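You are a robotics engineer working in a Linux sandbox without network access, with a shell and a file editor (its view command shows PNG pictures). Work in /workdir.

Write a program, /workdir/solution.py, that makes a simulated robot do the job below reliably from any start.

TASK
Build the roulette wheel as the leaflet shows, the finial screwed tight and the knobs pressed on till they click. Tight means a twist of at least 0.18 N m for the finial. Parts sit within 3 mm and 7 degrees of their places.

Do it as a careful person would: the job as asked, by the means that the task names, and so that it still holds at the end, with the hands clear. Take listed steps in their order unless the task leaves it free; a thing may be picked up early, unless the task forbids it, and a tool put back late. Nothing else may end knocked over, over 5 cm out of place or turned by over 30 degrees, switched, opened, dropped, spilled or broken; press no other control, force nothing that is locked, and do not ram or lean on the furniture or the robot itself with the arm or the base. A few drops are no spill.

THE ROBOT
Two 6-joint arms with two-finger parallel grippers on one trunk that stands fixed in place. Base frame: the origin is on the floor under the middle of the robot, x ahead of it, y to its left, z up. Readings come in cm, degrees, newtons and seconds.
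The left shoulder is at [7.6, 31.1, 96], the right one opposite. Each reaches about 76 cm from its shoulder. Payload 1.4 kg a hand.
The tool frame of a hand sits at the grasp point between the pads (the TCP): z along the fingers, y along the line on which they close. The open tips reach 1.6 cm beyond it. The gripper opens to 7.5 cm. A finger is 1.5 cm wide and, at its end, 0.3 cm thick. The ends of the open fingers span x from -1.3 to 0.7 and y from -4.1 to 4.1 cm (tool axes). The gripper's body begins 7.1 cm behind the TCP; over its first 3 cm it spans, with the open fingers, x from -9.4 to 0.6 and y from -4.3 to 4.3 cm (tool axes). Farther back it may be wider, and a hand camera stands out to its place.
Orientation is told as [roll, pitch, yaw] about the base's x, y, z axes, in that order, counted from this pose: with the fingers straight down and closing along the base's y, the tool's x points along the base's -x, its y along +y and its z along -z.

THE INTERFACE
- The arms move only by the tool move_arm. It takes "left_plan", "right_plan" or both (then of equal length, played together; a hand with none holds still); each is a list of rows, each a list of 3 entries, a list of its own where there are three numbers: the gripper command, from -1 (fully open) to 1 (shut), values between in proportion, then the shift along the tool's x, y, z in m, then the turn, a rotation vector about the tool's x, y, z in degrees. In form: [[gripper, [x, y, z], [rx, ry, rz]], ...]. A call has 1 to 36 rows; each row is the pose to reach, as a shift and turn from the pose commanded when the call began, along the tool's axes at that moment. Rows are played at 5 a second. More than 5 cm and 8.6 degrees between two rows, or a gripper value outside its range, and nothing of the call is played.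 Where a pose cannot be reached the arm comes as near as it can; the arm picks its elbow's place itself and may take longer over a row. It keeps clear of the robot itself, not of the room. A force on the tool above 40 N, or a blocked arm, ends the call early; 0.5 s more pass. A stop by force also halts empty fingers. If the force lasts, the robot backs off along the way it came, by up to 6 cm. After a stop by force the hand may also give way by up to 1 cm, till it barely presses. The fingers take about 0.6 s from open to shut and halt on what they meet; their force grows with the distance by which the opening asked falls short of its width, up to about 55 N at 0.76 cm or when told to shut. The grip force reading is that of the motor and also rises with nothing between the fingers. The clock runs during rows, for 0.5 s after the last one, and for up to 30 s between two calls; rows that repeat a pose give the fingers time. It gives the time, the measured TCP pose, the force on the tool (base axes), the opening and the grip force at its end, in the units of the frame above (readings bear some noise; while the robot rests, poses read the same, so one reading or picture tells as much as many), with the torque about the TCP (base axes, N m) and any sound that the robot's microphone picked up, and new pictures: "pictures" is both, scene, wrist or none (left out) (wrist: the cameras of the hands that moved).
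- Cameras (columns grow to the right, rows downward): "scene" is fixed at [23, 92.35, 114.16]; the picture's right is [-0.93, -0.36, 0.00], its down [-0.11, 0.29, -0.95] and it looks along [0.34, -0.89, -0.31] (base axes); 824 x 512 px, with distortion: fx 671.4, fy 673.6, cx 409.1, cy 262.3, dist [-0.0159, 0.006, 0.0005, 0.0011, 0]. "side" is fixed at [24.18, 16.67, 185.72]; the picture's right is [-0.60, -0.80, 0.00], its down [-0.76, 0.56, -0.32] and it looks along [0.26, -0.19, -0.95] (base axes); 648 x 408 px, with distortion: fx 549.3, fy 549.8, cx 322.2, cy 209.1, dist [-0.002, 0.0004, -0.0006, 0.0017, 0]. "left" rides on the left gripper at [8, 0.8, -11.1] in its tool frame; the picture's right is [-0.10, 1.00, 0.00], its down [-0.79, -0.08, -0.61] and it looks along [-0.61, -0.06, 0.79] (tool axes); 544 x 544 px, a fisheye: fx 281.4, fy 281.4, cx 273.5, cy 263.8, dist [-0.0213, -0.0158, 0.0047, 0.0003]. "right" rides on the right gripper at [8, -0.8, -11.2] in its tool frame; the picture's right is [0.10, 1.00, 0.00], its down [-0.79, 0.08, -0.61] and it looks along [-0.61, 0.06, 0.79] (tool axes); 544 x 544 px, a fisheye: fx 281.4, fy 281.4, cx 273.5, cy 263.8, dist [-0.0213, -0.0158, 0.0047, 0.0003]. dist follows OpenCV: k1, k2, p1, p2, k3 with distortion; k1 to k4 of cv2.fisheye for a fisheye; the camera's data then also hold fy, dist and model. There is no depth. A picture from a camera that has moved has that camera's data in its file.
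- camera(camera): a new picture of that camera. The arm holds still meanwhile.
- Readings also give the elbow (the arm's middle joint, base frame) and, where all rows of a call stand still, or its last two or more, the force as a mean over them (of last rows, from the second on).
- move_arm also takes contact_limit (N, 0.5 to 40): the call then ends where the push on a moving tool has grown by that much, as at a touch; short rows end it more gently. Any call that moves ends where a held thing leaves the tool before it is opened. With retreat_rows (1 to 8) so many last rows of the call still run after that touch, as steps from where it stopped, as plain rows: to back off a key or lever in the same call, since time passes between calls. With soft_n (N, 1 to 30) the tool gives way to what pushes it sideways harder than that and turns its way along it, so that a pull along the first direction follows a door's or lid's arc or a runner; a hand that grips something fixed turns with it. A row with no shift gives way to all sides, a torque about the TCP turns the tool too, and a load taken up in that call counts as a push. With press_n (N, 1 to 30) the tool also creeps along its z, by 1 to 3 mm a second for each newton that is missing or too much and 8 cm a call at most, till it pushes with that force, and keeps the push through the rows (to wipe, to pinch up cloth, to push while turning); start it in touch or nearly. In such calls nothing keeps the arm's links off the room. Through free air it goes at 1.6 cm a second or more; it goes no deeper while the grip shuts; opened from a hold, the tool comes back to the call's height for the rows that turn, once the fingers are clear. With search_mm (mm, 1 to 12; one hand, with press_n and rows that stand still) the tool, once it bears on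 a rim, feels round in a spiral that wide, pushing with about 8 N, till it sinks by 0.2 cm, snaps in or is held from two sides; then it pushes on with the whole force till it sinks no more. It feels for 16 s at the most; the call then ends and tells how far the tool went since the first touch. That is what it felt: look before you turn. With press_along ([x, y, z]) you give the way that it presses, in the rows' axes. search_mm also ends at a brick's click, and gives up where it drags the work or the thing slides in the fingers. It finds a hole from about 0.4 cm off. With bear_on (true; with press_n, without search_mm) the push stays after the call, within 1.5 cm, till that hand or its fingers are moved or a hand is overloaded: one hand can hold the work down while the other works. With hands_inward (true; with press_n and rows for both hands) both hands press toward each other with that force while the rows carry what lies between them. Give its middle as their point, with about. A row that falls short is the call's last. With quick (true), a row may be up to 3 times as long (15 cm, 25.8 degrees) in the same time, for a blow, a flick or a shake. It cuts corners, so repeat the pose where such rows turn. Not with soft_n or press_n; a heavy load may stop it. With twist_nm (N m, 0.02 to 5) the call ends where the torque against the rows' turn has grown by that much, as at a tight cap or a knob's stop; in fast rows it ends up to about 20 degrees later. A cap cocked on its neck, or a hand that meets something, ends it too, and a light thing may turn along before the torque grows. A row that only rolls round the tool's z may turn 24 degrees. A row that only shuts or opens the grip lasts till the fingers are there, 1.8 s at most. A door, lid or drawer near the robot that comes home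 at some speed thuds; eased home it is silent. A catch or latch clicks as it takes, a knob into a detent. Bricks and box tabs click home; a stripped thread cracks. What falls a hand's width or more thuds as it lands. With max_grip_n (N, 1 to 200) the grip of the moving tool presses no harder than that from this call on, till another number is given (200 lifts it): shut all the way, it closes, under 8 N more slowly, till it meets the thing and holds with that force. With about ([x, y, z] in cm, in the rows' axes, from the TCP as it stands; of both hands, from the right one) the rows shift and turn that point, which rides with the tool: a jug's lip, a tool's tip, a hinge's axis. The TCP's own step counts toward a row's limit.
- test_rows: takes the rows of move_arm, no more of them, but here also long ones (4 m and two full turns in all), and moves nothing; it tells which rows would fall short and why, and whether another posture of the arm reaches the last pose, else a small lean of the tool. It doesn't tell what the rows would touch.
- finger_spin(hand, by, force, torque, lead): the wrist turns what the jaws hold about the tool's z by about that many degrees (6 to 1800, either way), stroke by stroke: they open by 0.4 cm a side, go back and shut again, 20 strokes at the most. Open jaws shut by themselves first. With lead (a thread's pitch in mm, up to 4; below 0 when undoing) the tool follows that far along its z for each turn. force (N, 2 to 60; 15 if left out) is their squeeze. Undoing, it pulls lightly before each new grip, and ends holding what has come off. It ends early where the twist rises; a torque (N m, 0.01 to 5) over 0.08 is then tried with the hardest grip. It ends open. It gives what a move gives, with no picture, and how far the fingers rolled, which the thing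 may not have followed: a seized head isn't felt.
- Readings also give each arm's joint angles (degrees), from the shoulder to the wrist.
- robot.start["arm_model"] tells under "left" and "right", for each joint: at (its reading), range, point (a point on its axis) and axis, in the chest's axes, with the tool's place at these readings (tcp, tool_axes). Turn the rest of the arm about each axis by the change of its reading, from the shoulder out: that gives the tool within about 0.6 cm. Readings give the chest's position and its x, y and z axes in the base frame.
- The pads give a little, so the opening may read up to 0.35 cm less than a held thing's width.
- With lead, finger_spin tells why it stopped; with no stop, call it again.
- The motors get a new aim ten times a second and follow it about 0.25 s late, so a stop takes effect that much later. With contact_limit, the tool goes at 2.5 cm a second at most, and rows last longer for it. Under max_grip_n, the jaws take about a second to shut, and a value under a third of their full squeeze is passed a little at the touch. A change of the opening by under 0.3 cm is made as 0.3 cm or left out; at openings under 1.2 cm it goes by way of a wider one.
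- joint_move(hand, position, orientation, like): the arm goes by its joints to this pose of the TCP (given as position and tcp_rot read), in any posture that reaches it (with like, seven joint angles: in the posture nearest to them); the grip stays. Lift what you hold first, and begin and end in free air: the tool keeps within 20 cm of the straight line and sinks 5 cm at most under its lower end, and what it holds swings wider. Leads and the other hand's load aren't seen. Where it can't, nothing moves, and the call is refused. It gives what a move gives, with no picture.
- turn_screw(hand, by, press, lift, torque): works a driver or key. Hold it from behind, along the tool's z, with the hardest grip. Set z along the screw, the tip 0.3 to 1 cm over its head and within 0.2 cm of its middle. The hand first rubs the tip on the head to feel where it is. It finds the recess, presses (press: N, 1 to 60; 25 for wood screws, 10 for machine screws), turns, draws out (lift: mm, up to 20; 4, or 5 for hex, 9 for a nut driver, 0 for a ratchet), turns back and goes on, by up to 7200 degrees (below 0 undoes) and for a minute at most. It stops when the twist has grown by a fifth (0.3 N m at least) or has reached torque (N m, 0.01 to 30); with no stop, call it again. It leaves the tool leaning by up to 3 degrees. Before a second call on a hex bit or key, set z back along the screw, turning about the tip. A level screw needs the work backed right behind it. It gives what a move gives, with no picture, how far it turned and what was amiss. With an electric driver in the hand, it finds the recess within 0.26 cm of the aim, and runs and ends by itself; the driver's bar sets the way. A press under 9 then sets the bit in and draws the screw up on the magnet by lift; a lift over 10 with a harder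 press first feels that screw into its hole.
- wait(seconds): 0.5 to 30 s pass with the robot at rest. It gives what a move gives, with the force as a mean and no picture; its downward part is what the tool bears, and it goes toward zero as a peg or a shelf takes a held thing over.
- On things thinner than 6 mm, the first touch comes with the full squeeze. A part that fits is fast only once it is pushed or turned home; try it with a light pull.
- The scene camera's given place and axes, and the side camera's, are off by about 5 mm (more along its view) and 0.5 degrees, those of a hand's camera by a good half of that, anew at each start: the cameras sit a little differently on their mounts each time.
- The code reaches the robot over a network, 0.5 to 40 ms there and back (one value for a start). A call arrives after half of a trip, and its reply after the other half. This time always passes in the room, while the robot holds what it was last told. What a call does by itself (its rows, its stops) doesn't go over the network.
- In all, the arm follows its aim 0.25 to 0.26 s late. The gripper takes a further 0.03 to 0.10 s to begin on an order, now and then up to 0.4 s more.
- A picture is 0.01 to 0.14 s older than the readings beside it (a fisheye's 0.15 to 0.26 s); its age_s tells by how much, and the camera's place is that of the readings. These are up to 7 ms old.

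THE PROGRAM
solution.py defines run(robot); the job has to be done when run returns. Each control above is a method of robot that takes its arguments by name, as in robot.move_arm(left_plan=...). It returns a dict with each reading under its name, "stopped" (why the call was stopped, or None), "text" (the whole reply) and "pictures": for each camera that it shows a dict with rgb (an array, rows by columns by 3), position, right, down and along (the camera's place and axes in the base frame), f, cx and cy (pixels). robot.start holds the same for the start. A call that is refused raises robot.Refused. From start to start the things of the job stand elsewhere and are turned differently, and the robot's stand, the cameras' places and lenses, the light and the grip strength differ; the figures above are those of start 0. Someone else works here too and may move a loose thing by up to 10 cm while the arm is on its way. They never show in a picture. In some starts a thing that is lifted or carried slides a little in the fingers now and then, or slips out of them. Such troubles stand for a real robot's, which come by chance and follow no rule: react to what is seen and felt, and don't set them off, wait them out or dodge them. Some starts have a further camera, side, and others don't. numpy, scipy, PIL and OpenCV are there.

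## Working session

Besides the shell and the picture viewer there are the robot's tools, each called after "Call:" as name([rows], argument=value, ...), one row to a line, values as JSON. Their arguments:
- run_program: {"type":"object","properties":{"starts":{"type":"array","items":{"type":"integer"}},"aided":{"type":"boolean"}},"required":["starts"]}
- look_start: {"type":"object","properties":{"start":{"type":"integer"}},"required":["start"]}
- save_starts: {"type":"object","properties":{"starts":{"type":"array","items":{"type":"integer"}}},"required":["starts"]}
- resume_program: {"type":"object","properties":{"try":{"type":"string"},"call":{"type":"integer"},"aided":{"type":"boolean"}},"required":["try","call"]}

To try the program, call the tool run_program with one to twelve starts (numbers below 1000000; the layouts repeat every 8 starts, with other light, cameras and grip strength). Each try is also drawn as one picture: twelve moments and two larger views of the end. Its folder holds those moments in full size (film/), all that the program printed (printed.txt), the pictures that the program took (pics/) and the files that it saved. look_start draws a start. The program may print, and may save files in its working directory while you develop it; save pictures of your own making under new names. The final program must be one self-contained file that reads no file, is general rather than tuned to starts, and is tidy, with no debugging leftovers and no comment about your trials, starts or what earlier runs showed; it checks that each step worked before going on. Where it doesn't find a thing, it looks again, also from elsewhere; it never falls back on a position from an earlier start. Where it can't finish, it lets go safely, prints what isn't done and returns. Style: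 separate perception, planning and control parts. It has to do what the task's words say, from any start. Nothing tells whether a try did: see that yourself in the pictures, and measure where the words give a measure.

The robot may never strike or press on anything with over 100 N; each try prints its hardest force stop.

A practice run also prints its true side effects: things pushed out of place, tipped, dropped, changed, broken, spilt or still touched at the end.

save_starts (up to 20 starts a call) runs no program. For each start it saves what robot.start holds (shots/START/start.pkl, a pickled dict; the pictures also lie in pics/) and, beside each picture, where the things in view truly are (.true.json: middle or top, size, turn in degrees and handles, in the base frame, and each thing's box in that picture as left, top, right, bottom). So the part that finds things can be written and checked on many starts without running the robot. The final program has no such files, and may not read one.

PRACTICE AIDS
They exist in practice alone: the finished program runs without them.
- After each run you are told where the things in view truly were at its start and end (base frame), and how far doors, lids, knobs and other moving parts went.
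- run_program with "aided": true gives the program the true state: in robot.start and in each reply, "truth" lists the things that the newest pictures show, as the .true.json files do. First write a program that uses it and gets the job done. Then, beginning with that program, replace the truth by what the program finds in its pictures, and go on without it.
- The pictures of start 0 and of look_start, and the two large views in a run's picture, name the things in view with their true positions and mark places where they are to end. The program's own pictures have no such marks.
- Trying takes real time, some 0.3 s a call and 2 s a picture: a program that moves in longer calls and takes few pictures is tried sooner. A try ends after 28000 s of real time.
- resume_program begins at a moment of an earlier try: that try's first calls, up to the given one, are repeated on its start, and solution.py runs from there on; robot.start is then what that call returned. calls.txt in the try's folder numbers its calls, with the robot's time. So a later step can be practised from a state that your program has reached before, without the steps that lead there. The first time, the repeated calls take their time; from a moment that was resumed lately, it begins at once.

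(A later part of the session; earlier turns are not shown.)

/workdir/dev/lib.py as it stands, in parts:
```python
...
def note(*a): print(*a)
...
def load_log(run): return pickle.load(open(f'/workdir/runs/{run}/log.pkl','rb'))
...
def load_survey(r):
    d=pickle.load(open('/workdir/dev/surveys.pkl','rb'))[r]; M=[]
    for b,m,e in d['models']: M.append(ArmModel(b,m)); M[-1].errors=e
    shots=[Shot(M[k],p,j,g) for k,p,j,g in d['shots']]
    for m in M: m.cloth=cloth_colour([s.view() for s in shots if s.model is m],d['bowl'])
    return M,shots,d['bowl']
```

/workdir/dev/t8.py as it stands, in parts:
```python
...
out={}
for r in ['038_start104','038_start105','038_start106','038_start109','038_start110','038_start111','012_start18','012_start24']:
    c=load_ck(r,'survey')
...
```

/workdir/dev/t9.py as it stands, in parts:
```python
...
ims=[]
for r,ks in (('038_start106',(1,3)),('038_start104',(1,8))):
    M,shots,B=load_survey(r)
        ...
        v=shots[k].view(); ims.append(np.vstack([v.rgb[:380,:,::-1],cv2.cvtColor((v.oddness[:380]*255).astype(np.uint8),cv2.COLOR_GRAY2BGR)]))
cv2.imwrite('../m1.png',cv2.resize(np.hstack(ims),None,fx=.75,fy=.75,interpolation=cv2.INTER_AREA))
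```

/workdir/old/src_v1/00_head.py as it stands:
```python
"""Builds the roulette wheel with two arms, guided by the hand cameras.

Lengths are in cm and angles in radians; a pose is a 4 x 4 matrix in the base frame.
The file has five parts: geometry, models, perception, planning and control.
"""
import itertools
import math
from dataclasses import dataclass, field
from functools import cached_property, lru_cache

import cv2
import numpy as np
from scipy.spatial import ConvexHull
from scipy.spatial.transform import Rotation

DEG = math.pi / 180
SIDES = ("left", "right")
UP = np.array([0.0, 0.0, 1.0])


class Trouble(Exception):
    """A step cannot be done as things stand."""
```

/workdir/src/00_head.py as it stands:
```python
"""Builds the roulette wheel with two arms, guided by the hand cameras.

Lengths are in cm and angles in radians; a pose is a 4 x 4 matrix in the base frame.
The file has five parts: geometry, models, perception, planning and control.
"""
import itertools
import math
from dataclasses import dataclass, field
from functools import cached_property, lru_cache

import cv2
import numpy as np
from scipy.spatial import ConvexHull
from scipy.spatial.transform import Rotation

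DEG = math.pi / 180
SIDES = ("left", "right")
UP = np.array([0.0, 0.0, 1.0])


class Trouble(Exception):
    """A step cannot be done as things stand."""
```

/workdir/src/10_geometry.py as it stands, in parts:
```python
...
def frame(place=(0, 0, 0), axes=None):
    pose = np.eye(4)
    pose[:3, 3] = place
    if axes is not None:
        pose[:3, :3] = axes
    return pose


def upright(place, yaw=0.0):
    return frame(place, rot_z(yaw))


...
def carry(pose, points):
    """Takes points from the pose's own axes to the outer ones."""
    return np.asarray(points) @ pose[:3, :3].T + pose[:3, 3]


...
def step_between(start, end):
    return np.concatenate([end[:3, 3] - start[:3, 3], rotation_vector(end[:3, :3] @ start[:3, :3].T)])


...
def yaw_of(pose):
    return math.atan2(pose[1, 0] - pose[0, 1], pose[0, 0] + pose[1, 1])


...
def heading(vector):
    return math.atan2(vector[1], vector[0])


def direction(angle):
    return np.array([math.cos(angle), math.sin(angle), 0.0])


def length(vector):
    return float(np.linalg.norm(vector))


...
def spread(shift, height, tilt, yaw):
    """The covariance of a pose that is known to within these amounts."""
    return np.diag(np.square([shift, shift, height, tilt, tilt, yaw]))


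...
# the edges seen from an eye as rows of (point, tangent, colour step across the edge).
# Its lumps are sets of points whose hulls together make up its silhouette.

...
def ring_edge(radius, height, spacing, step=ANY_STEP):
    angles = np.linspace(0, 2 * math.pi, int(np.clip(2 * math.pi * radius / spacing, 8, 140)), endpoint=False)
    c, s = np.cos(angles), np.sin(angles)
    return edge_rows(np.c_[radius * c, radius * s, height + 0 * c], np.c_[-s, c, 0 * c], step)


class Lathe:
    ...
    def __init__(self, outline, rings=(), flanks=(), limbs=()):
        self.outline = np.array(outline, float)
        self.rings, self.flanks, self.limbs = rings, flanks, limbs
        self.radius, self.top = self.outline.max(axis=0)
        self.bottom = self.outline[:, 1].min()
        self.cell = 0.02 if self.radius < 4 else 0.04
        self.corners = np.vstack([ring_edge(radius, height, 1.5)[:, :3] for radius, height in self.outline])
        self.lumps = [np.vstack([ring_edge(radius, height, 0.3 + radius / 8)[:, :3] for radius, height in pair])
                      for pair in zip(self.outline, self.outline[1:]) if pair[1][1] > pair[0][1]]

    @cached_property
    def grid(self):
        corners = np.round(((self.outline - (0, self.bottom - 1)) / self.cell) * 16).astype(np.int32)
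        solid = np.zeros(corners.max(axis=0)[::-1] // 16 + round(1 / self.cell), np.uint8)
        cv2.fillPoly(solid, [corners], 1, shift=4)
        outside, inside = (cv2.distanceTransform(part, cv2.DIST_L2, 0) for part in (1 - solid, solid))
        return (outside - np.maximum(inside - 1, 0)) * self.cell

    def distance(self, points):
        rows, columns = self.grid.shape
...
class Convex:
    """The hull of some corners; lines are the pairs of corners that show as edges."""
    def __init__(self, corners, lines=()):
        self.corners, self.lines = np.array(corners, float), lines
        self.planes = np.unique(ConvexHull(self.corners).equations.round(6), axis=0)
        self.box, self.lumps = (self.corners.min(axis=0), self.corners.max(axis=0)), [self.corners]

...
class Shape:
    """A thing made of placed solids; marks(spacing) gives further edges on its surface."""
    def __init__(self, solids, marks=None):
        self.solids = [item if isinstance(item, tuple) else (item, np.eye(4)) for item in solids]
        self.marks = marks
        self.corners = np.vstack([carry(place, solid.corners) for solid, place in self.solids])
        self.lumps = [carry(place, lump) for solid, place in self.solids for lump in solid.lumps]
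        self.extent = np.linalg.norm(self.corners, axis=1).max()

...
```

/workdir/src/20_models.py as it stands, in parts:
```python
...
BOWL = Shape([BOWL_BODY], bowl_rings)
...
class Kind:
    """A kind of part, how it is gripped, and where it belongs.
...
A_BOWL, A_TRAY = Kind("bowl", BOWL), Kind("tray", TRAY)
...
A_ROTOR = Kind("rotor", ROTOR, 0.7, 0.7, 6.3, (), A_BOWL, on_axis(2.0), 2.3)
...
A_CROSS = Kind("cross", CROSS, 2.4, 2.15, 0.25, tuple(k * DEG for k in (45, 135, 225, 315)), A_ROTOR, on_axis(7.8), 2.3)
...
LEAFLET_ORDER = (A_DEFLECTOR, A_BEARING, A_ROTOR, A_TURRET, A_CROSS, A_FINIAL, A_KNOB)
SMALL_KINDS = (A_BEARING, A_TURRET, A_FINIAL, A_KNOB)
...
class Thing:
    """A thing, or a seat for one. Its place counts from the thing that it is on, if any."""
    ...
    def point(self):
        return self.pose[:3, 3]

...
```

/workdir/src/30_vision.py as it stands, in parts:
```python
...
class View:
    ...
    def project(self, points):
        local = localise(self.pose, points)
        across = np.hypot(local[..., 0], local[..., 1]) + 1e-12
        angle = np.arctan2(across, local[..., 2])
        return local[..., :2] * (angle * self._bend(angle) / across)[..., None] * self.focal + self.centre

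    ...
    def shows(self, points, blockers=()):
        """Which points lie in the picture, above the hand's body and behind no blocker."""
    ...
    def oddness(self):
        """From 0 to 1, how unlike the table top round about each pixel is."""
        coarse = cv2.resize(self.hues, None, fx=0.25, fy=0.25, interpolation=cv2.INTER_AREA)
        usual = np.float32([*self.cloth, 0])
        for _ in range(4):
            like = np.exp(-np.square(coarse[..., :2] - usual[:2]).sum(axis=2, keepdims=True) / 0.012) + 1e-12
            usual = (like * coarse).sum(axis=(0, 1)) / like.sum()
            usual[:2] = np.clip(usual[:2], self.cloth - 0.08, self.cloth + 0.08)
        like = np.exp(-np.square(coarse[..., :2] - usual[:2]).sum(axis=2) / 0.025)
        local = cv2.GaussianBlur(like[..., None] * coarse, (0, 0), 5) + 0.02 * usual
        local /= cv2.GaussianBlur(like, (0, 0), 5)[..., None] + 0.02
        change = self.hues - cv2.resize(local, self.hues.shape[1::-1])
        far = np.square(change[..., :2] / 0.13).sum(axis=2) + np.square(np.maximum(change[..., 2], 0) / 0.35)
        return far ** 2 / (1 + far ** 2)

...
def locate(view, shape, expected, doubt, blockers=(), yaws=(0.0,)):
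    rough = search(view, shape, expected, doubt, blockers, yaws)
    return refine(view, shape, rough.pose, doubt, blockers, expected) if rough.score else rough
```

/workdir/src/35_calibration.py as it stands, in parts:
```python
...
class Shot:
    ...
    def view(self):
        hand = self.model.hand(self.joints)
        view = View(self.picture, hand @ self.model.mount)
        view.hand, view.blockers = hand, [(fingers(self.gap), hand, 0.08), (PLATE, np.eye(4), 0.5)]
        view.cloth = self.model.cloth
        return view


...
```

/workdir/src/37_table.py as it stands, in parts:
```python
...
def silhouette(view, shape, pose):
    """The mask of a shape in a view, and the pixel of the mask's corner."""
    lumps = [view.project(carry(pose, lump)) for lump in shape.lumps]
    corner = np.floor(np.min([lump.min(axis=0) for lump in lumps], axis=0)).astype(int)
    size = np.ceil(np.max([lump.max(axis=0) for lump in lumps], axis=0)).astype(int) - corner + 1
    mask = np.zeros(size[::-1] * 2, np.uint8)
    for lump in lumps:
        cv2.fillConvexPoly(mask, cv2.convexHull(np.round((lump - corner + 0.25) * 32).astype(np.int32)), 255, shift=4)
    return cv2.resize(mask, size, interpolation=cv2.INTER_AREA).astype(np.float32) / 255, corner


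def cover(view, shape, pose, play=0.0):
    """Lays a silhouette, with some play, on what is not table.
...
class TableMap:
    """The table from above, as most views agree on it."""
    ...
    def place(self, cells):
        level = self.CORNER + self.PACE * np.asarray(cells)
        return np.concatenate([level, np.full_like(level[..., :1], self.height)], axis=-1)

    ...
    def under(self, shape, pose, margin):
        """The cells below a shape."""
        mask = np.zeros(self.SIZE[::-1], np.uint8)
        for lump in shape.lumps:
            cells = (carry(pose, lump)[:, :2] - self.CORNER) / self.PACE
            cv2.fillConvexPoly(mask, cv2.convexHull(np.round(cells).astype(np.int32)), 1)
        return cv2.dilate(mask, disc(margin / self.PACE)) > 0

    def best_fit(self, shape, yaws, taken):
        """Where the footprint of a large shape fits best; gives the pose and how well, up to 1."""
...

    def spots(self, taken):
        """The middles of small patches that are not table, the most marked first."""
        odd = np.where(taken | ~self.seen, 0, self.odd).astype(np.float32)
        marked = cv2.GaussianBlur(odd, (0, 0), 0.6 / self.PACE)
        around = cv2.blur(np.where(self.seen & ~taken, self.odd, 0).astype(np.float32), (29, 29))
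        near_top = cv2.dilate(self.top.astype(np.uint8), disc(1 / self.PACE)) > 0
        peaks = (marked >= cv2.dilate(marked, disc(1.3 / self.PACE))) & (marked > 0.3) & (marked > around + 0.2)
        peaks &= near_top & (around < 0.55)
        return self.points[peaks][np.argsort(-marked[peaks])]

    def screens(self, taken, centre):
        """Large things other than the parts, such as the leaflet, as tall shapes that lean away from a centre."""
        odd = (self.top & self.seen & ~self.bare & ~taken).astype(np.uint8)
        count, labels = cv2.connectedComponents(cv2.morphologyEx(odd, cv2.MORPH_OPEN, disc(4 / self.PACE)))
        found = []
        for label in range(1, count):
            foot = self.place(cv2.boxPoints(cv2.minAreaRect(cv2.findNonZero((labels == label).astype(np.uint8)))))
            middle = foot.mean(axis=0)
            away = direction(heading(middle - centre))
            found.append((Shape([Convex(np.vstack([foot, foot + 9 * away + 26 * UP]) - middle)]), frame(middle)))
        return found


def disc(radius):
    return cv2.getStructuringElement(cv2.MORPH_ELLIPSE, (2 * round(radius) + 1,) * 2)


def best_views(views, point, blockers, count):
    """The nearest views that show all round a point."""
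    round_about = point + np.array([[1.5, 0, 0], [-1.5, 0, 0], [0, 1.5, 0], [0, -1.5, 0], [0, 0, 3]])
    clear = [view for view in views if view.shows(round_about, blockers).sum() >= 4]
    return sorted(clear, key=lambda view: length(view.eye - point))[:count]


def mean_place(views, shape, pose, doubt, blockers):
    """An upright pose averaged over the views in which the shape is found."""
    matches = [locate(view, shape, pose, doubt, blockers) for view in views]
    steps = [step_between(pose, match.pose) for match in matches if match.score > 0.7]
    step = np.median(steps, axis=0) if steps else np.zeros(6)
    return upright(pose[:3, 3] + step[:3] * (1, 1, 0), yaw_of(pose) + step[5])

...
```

View /workdir/m1.png

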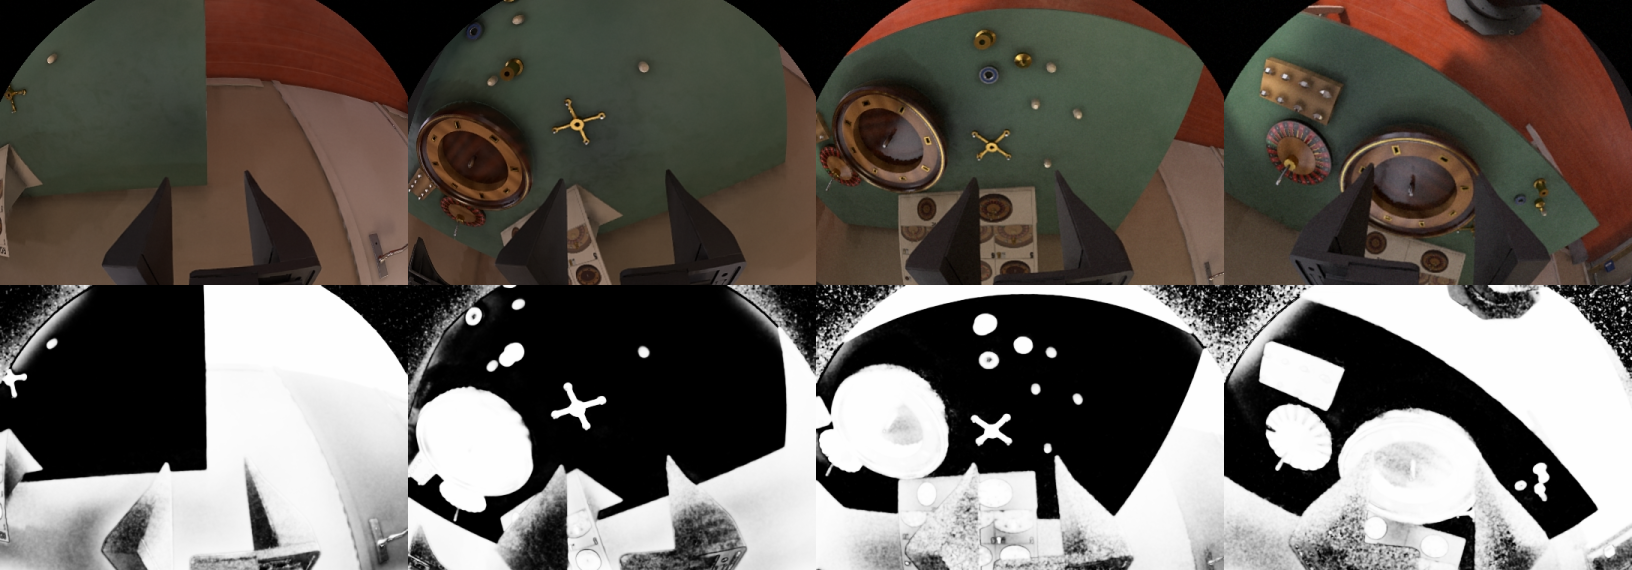

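```bash
cd /workdir; python - <<'E'
p='src/30_vision.py'; s=open(p).read()
s=s.replace('''        change = self.hues - cv2.resize''','''        local[..., :2] = np.clip(local[..., :2], usual[:2] - 0.07, usual[:2] + 0.07)
        change = self.hues - cv2.resize''')
open(p,'w').write(s)
p='src/37_table.py'; s=open(p).read()
a=s.index('    def spots('); 
s=s[:a]+'''    def spots(self, taken):
        """The middles of small patches that have bare table round them, the most marked first."""
        known = self.seen & ~taken
        marked = cv2.GaussianBlur(np.where(known, self.odd, 0).astype(np.float32), (0, 0), 0.6 / self.PACE)
        ring = disc(3.5 / self.PACE) - np.pad(disc(2.5 / self.PACE), round(1 / self.PACE))
        bare, total = (cv2.filter2D(cells.astype(np.float32), -1, ring) for cells in (known & self.bare, known))
        peaks = (marked >= cv2.dilate(marked, disc(1.3 / self.PACE))) & (marked > 0.3) & (bare > 0.55 * total + 10)
        peaks &= cv2.dilate(self.top.astype(np.uint8), disc(1 / self.PACE)) > 0
        return self.points[peaks][np.argsort(-marked[peaks])]

    def screens(self, taken, centre):
        """Large things other than the parts, such as the leaflet, as tall shapes that lean away from a centre."""
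        odd = cv2.morphologyEx((self.top & ~self.bare & ~taken).astype(np.uint8), cv2.MORPH_OPEN, disc(3 / self.PACE))
        count, labels = cv2.connectedComponents(odd)
        found = []
        for label in range(1, count):
            if (self.seen & (labels == label)).sum() * self.PACE ** 2 > 40:
                foot = self.place(cv2.convexHull(cv2.findNonZero((labels == label).astype(np.uint8)))[:, 0])
                middle = foot.mean(axis=0)
                lean = 7 * direction(heading(middle - centre)) + 26 * UP
                found.append(Thing(Kind("screen", Shape([Convex(np.vstack([foot, foot + lean]) - middle)])), frame(middle)))
        return found

    def carries(self, points):
        """Which points lie over the table top."""
        cells = np.round((points[..., :2] - self.CORNER) / self.PACE).astype(int)
        inside = np.clip(cells, 0, np.subtract(self.SIZE, 1))
        return self.top[inside[..., 1], inside[..., 0]] & (cells == inside).all(axis=-1)


def disc(radius):
    return cv2.getStructuringElement(cv2.MORPH_ELLIPSE, (2 * round(radius) + 1,) * 2)


def as_blockers(things, margin=0.2):
    return [(thing.kind.shape, thing.pose, margin) for thing in things]


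def best_views(views, point, blockers, count):
    """The nearest views that show all round a point."""
    round_about = point + np.array([[1.5, 0, 0], [-1.5, 0, 0], [0, 1.5, 0], [0, -1.5, 0], [0, 0, 3]])
    clear = [view for view in views if view.shows(round_about, blockers).sum() >= 4]
    return sorted(clear, key=lambda view: length(view.eye - point))[:count]


def placed(kind, pose, views, blockers):
    """A thing near an upright pose, placed as the views that show it best agree."""
    doubt = spread(0.5, 0.15, 0.3 * DEG, 3 * DEG)
    matches = [locate(view, kind.shape, pose, doubt, blockers) for view in best_views(views, pose[:3, 3], blockers, 4)]
    steps = [step_between(pose, match.pose) for match in matches if match.score > 0.7]
    step = np.median(steps, axis=0) if steps else np.zeros(6)
    return Thing(kind, upright(pose[:3, 3] + step[:3] * (1, 1, 0), yaw_of(pose) + step[5]))


def find_things(table, wheel, wanted):
    """What stands on the mapped table besides the wheel: the tray, the wanted kinds of parts, and screens."""
    found = []

    def taken():
        return np.any([table.under(thing.kind.shape, thing.pose, 0.8) for thing in wheel[:1] + found], axis=0)

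    for kind, yaws in ((A_ROTOR, [0]), (A_TRAY, range(0, 180, 6)), (A_CROSS, range(0, 90, 6))):
        if kind in wanted or kind is A_TRAY:
            pose, fit = table.best_fit(kind.shape, np.multiply(yaws, DEG), taken())
            note("large", kind.name, fit, pose[:2, 3])
            if fit > 0.62:
                found.append(placed(kind, pose, table.views, as_blockers(wheel + found)))
    found += table.screens(taken(), wheel[0].point)
    blockers, small = as_blockers(wheel + found), [kind for kind in wanted if kind in SMALL_KINDS]
    spots, fits = [], []
    for spot in table.spots(taken()):
        views = best_views(table.views, spot, blockers, 4)
        if views and all(length(spot - other) > 2.2 for other in spots):
            gains, shares = np.array([np.mean([cover(view, kind.shape, upright(spot), 0.8) for view in views], axis=0)
                                      for kind in SMALL_KINDS]).T
            note("spot", spot[:2], len(views), gains, shares)
            if shares[gains.argmax()] > 0.35:
                spots.append(spot)
                fits.append([max(gains[k], 0) / gains.max() + 0.5 * shares[k] for k in map(SMALL_KINDS.index, small)])
    for row, column in zip(*linear_sum_assignment(np.reshape(fits, (len(spots), len(small))), maximize=True)):
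        found.append(placed(small[column], upright(spots[row]), table.views, blockers))
    return found
'''
open(p,'w').write(s)
p='src/00_head.py'; s=open(p).read()
s=s.replace("from scipy.spatial import ConvexHull","from scipy.optimize import linear_sum_assignment\nfrom scipy.spatial import ConvexHull")
open(p,'w').write(s)
E
cd dev; cat > t7.py <<'E'
exec(open('lib.py').read())
runs=['038_start104','038_start105','038_start106','038_start109','038_start110','038_start111']
ims=[]; V='-v' in sys.argv
if not V: note=lambda *a:0
W=[k for k in LEAFLET_ORDER for _ in k.seats]
for r in runs[1:3] if V else runs:
    M,shots,B=load_survey(r); t=time.time(); bowl=Thing(A_BOWL,B)
    if '-10' in sys.argv: shots=shots[:10]
    T=TableMap([s.view() for s in shots],B[2,3],[(BOWL,B,.5)]); t1=time.time()
    F=find_things(T,[bowl],W)
    tr=[t for _,_,rep in load_log(r)[1] for t in rep.get('truth') or []]
    def name(f):
        if not tr or f.kind.name in('tray','screen'): return ''
        t=min(tr,key=lambda t:length(t['centre'][:2]-f.point[:2])); d=length(t['centre'][:2]-f.point[:2]); return '%.1f'%d+('' if f.kind.name in t['name'] else '!'+t['name'])
    print(r,'%.1f %.1f'%(t1-t,time.time()-t1),[f.kind.name[:3]+' '+name(f) for f in F])
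    im=cv2.cvtColor((T.odd*200).astype(np.uint8),cv2.COLOR_GRAY2BGR); im[~T.top,0]=90
    for f in F:
        cv2.putText(im,f.kind.name[:2],tuple(((f.pose[:2,3]-T.CORNER)/.25).astype(int).tolist()),0,.4,(0,0,255))
        if f.kind.name=='screen': c=f.kind.shape.corners; cv2.polylines(im,[((carry(f.pose,c[:len(c)//2])[:,:2]-T.CORNER)/.25).astype(np.int32)],True,(0,255,0))
    ims.append(im[20:-60,:290])
cv2.imwrite('../m1.png',np.hstack(ims))
E
python t7.py -10; python t7.py
```

```text
038_start104 0.7 2.3 ['rot 1.6', 'tra ', 'cro 1.5', 'scr ', 'tur 1.1', 'fin 1.2', 'bea 1.1', 'kno 11.5!handle cross', 'kno 3.7!finial', 'kno 1.5', 'kno 1.4']
038_start105 0.6 2.4 ['rot 1.2', 'tra ', 'cro 0.8', 'scr ', 'tur 0.7', 'fin 0.7', 'bea 0.7', 'kno 12.7!handle cross', 'kno 11.4!handle cross', 'kno 0.8', 'kno 0.8']
038_start106 0.6 2.2 ['rot 1.3', 'tra ', 'cro 1.4', 'scr ', 'bea 1.2!turret', 'fin 1.0', 'tur 39.0!handle cross', 'kno 1.0', 'kno 10.2!finial', 'kno 1.6', 'kno 5.9!finial']
038_start109 0.5 2.2 ['rot 0.6', 'tra ', 'cro 0.6', 'scr ', 'tur 0.4', 'fin 0.4', 'bea 0.5', 'kno 0.4', 'kno 0.5', 'kno 6.9!ball bearing', 'kno 14.0!handle cross']
038_start110 0.5 2.3 ['rot 1.2', 'tra ', 'cro 1.0', 'scr ', 'tur 1.0', 'fin 0.7', 'bea 0.8', 'kno 13.6', 'kno 0.9', 'kno 4.6', 'kno 0.9']
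038_start111 0.5 2.0 ['rot 1.0', 'tra ', 'cro 0.6', 'scr ', 'bea 0.5!turret', 'fin 0.4', 'tur 49.2!handle cross', 'kno 8.6', 'kno 0.4', 'kno 4.4', 'kno 0.5']
038_start104 1.3 2.6 ['rot 1.4', 'tra ', 'cro 1.5', 'scr ', 'tur 1.1', 'fin 1.2', 'bea 1.1', 'kno 3.7!finial', 'kno 11.8!handle cross', 'kno 1.4', 'kno 1.5']
038_start105 1.2 2.8 ['rot 1.1', 'tra ', 'cro 0.7', 'scr ', 'tur 0.6', 'fin 0.6', 'bea 0.6', 'kno 0.7', 'kno 0.7', 'kno 12.4!handle cross', 'kno 11.1!handle cross']
038_start106 1.2 3.0 ['rot 1.3', 'tra ', 'cro 1.4', 'scr ', 'tur 1.1', 'fin 1.0', 'kno 1.6', 'kno 1.1', 'kno 5.9!finial', 'kno 10.2!finial', 'bea 14.0']
038_start109 1.1 3.0 ['rot 0.6', 'tra ', 'cro 0.7', 'scr ', 'tur 0.3', 'fin 0.5', 'kno 0.5', 'kno 0.5', 'kno 6.8!ball bearing', 'kno 14.0!handle cross', 'bea 9.8!roulette rotor']
038_start110 1.1 2.7 ['rot 1.2', 'tra ', 'cro 0.9', 'scr ', 'tur 0.9', 'fin 0.7', 'bea 0.8', 'kno 0.8', 'kno 0.8', 'kno 4.5!turret', 'kno 13.4']
038_start111 1.1 2.3 ['rot 1.0', 'tra ', 'cro 0.8', 'scr ', 'tur 0.6', 'fin 0.4', 'bea 0.7', 'kno 8.6', 'kno 4.4', 'kno 0.4', 'kno 0.5']
```

View /workdir/m1.png

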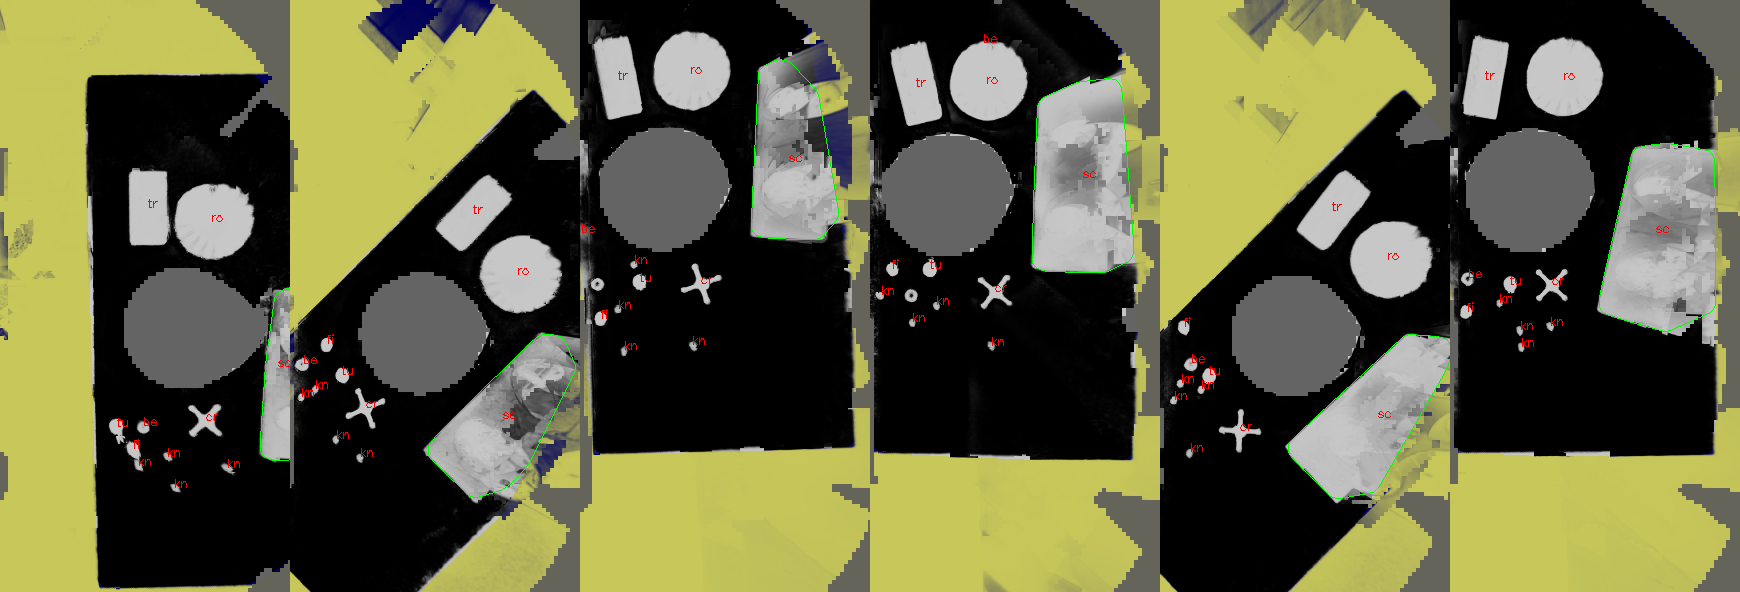

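```bash
cd /workdir; python - <<'E'
p='src/10_geometry.py'; s=open(p).read()
s=s.replace('''    @cached_property
    def grid(self):''','''        self.bore = [ring_edge(radius, height, 0.2)[:, :3] for radius, height in self.outline[[0, -1]] if radius]

    @cached_property
    def grid(self):''').replace("pair[0][1]]\n\n        self.bore","pair[0][1]]\n        self.bore")
s=s.replace("# Its lumps are sets of points whose hulls together make up its silhouette.","# Its lumps are sets of points whose hulls together make up its silhouette, less what\n# shows through both ends of its bore.")
s=s.replace("self.box, self.lumps = (self.corners.min(axis=0), self.corners.max(axis=0)), [self.corners]","self.box, self.lumps, self.bore = (self.corners.min(axis=0), self.corners.max(axis=0)), [self.corners], []")
s=s.replace('''        self.extent = np''','''        self.bore = self.solids[0][0].bore
        self.extent = np''')
open(p,'w').write(s)
p='src/37_table.py'; s=open(p).read()
a=s.index('    mask = np.zeros(size[::-1] * 2'); b=s.index('    return cv2.resize(mask, size')
s=s[:a]+'''
    def hull(pixels):
        points = cv2.convexHull(np.round((pixels - corner + 0.25) * 32).astype(np.int32))
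        return cv2.fillConvexPoly(np.zeros(size[::-1] * 2, np.uint8), points, 1, shift=4)

    mask = np.max([hull(lump) for lump in lumps], axis=0)
    if shape.bore:
        mask -= np.min([mask] + [hull(view.project(carry(pose, end))) for end in shape.bore], axis=0)
'''+s[b:].replace("cv2.resize(mask, size, interpolation=cv2.INTER_AREA).astype(np.float32) / 255","cv2.resize(mask.astype(np.float32), size, interpolation=cv2.INTER_AREA)")
open(p,'w').write(s)
E
cd dev; sed -i 's/runs\[1:3\] if V/[runs[2],runs[3],runs[5]] if V/' t7.py; python t7.py -v -10 | cut -c1-200
```

```text
large rotor 0.8965185284614563 [ 41.75 -61.5 ]
large tray 0.9502004981040955 [ 23.25 -59.75]
large cross 0.9566059112548828 [44.25 -8.  ]
spot [28.75 -8.75] 4 [8.03 9.99 6.62 2.42] [0.98 0.99 1.   1.  ]
spot [19.    0.75] 3 [5.9  5.9  6.69 2.47] [0.72 0.59 0.98 1.  ]
spot [ 82.25 -12.25] 2 [ 6.72 10.32  6.88  2.95] [0.91 0.91 0.92 0.93]
spot [17.5 -8. ] 3 [5.68 5.06 4.97 2.  ] [0.7  0.53 0.74 0.8 ]
spot [ 27.5  -12.75] 4 [-2.1  -2.6  -0.76  2.03] [-0.25 -0.24 -0.11  0.77]
spot [25.    8.75] 4 [-3.74 -5.38 -1.39  1.91] [-0.44 -0.49 -0.2   0.74]
spot [42.    7.25] 4 [-2.76 -4.47 -1.27  2.06] [-0.33 -0.4  -0.18  0.76]
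spot [23.25 -1.75] 4 [-4.31 -5.22 -1.81  1.69] [-0.52 -0.52 -0.27  0.71]
spot [82.5   4.25] 4 [6.23 9.51 6.44 2.75] [0.83 0.83 0.86 0.88]
038_start106 0.6 2.7 ['rot 1.3', 'tra ', 'cro 1.4', 'scr ', 'tur 1.0', 'fin 1.0', 'bea 0.8', 'kno 1.0', 'kno 10.2!finial', 'kno 1.6', 'kno 5.9!finial']
large rotor 0.9109358787536621 [ 43.5  -58.75]
large tray 0.9659891128540039 [ 25.25 -58.  ]
large cross 0.8883690237998962 [45.25 -6.  ]
spot [ 28.75 -11.75] 4 [ 8.29 11.08  6.95  2.67] [0.98 0.99 1.   1.  ]
spot [ 19.5  -11.75] 4 [5.84 4.78 6.74 2.62] [0.69 0.46 0.98 1.  ]
spot [80.75 -7.25] 2 [ 6.89 10.57  7.    2.91] [0.93 0.92 0.93 0.94]
spot [81. 22.] 4 [ 6.72 10.45  7.02  2.97] [0.91 0.92 0.93 0.93]
spot [76.5 -0.5] 1 [-4.35 -0.37 -2.02 -1.65] [-0.57 -0.03 -0.27 -0.53]
spot [24.75 -4.75] 4 [5.83 4.58 4.73 1.72] [0.71 0.47 0.72 0.72]
spot [16.5 -5. ] 4 [-0.75 -1.35 -0.32  2.05] [-0.09 -0.11 -0.04  0.79]
spot [30.5 -2.5] 4 [-3.98 -5.11 -1.46  2.  ] [-0.48 -0.5  -0.22  0.82]
spot [24.5  1.5] 4 [-4.25 -5.27 -1.73  1.82] [-0.51 -0.52 -0.26  0.76]
spot [44.25  7.5 ] 4 [-3.49 -5.75 -1.55  2.09] [-0.41 -0.51 -0.22  0.76]
038_start109 0.7 2.7 ['rot 0.6', 'tra ', 'cro 0.6', 'scr ', 'tur 0.4', 'fin 0.4', 'bea 0.5', 'kno 0.4', 'kno 0.5', 'kno 6.9!ball bearing', 'kno 14.0!handle cross']
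large rotor 0.9434422850608826 [ 42.5  -59.75]
large tray 0.955173909664154 [ 22.5 -59.5]
large cross 0.9153514504432678 [39.25 -7.75]
spot [29. -8.] 4 [7.94 9.99 6.6  2.44] [0.97 0.99 1.   1.  ]
spot [18. -1.] 4 [5.75 5.06 6.68 2.64] [0.69 0.48 0.95 1.  ]
spot [ 81.   -57.75] 2 [6.45 9.86 6.7  2.86] [0.89 0.87 0.89 0.9 ]
spot [18.75 -8.5 ] 4 [5.1  3.06 4.51 1.84] [0.62 0.33 0.67 0.73]
spot [81.25 19.25] 3 [ 6.9  10.55  7.02  2.98] [0.93 0.92 0.93 0.94]
spot [39.   2.5] 4 [-3.69 -5.75 -1.67  2.04] [-0.44 -0.52 -0.24  0.77]
spot [31.75  7.75] 4 [-4.08 -5.52 -1.78  1.85] [-0.5  -0.53 -0.27  0.76]
spot [31.25  3.5 ] 4 [-4.17 -5.37 -1.77  1.9 ] [-0.5  -0.52 -0.27  0.77]
spot [26.25 -3.25] 4 [-4.22 -5.28 -1.82  1.83] [-0.51 -0.52 -0.28  0.75]
038_start111 0.6 2.3 ['rot 1.0', 'tra ', 'cro 0.6', 'scr ', 'tur 0.6', 'fin 0.4', 'bea 0.5', 'kno 8.6', 'kno 0.4', 'kno 4.4', 'kno 0.5']
```

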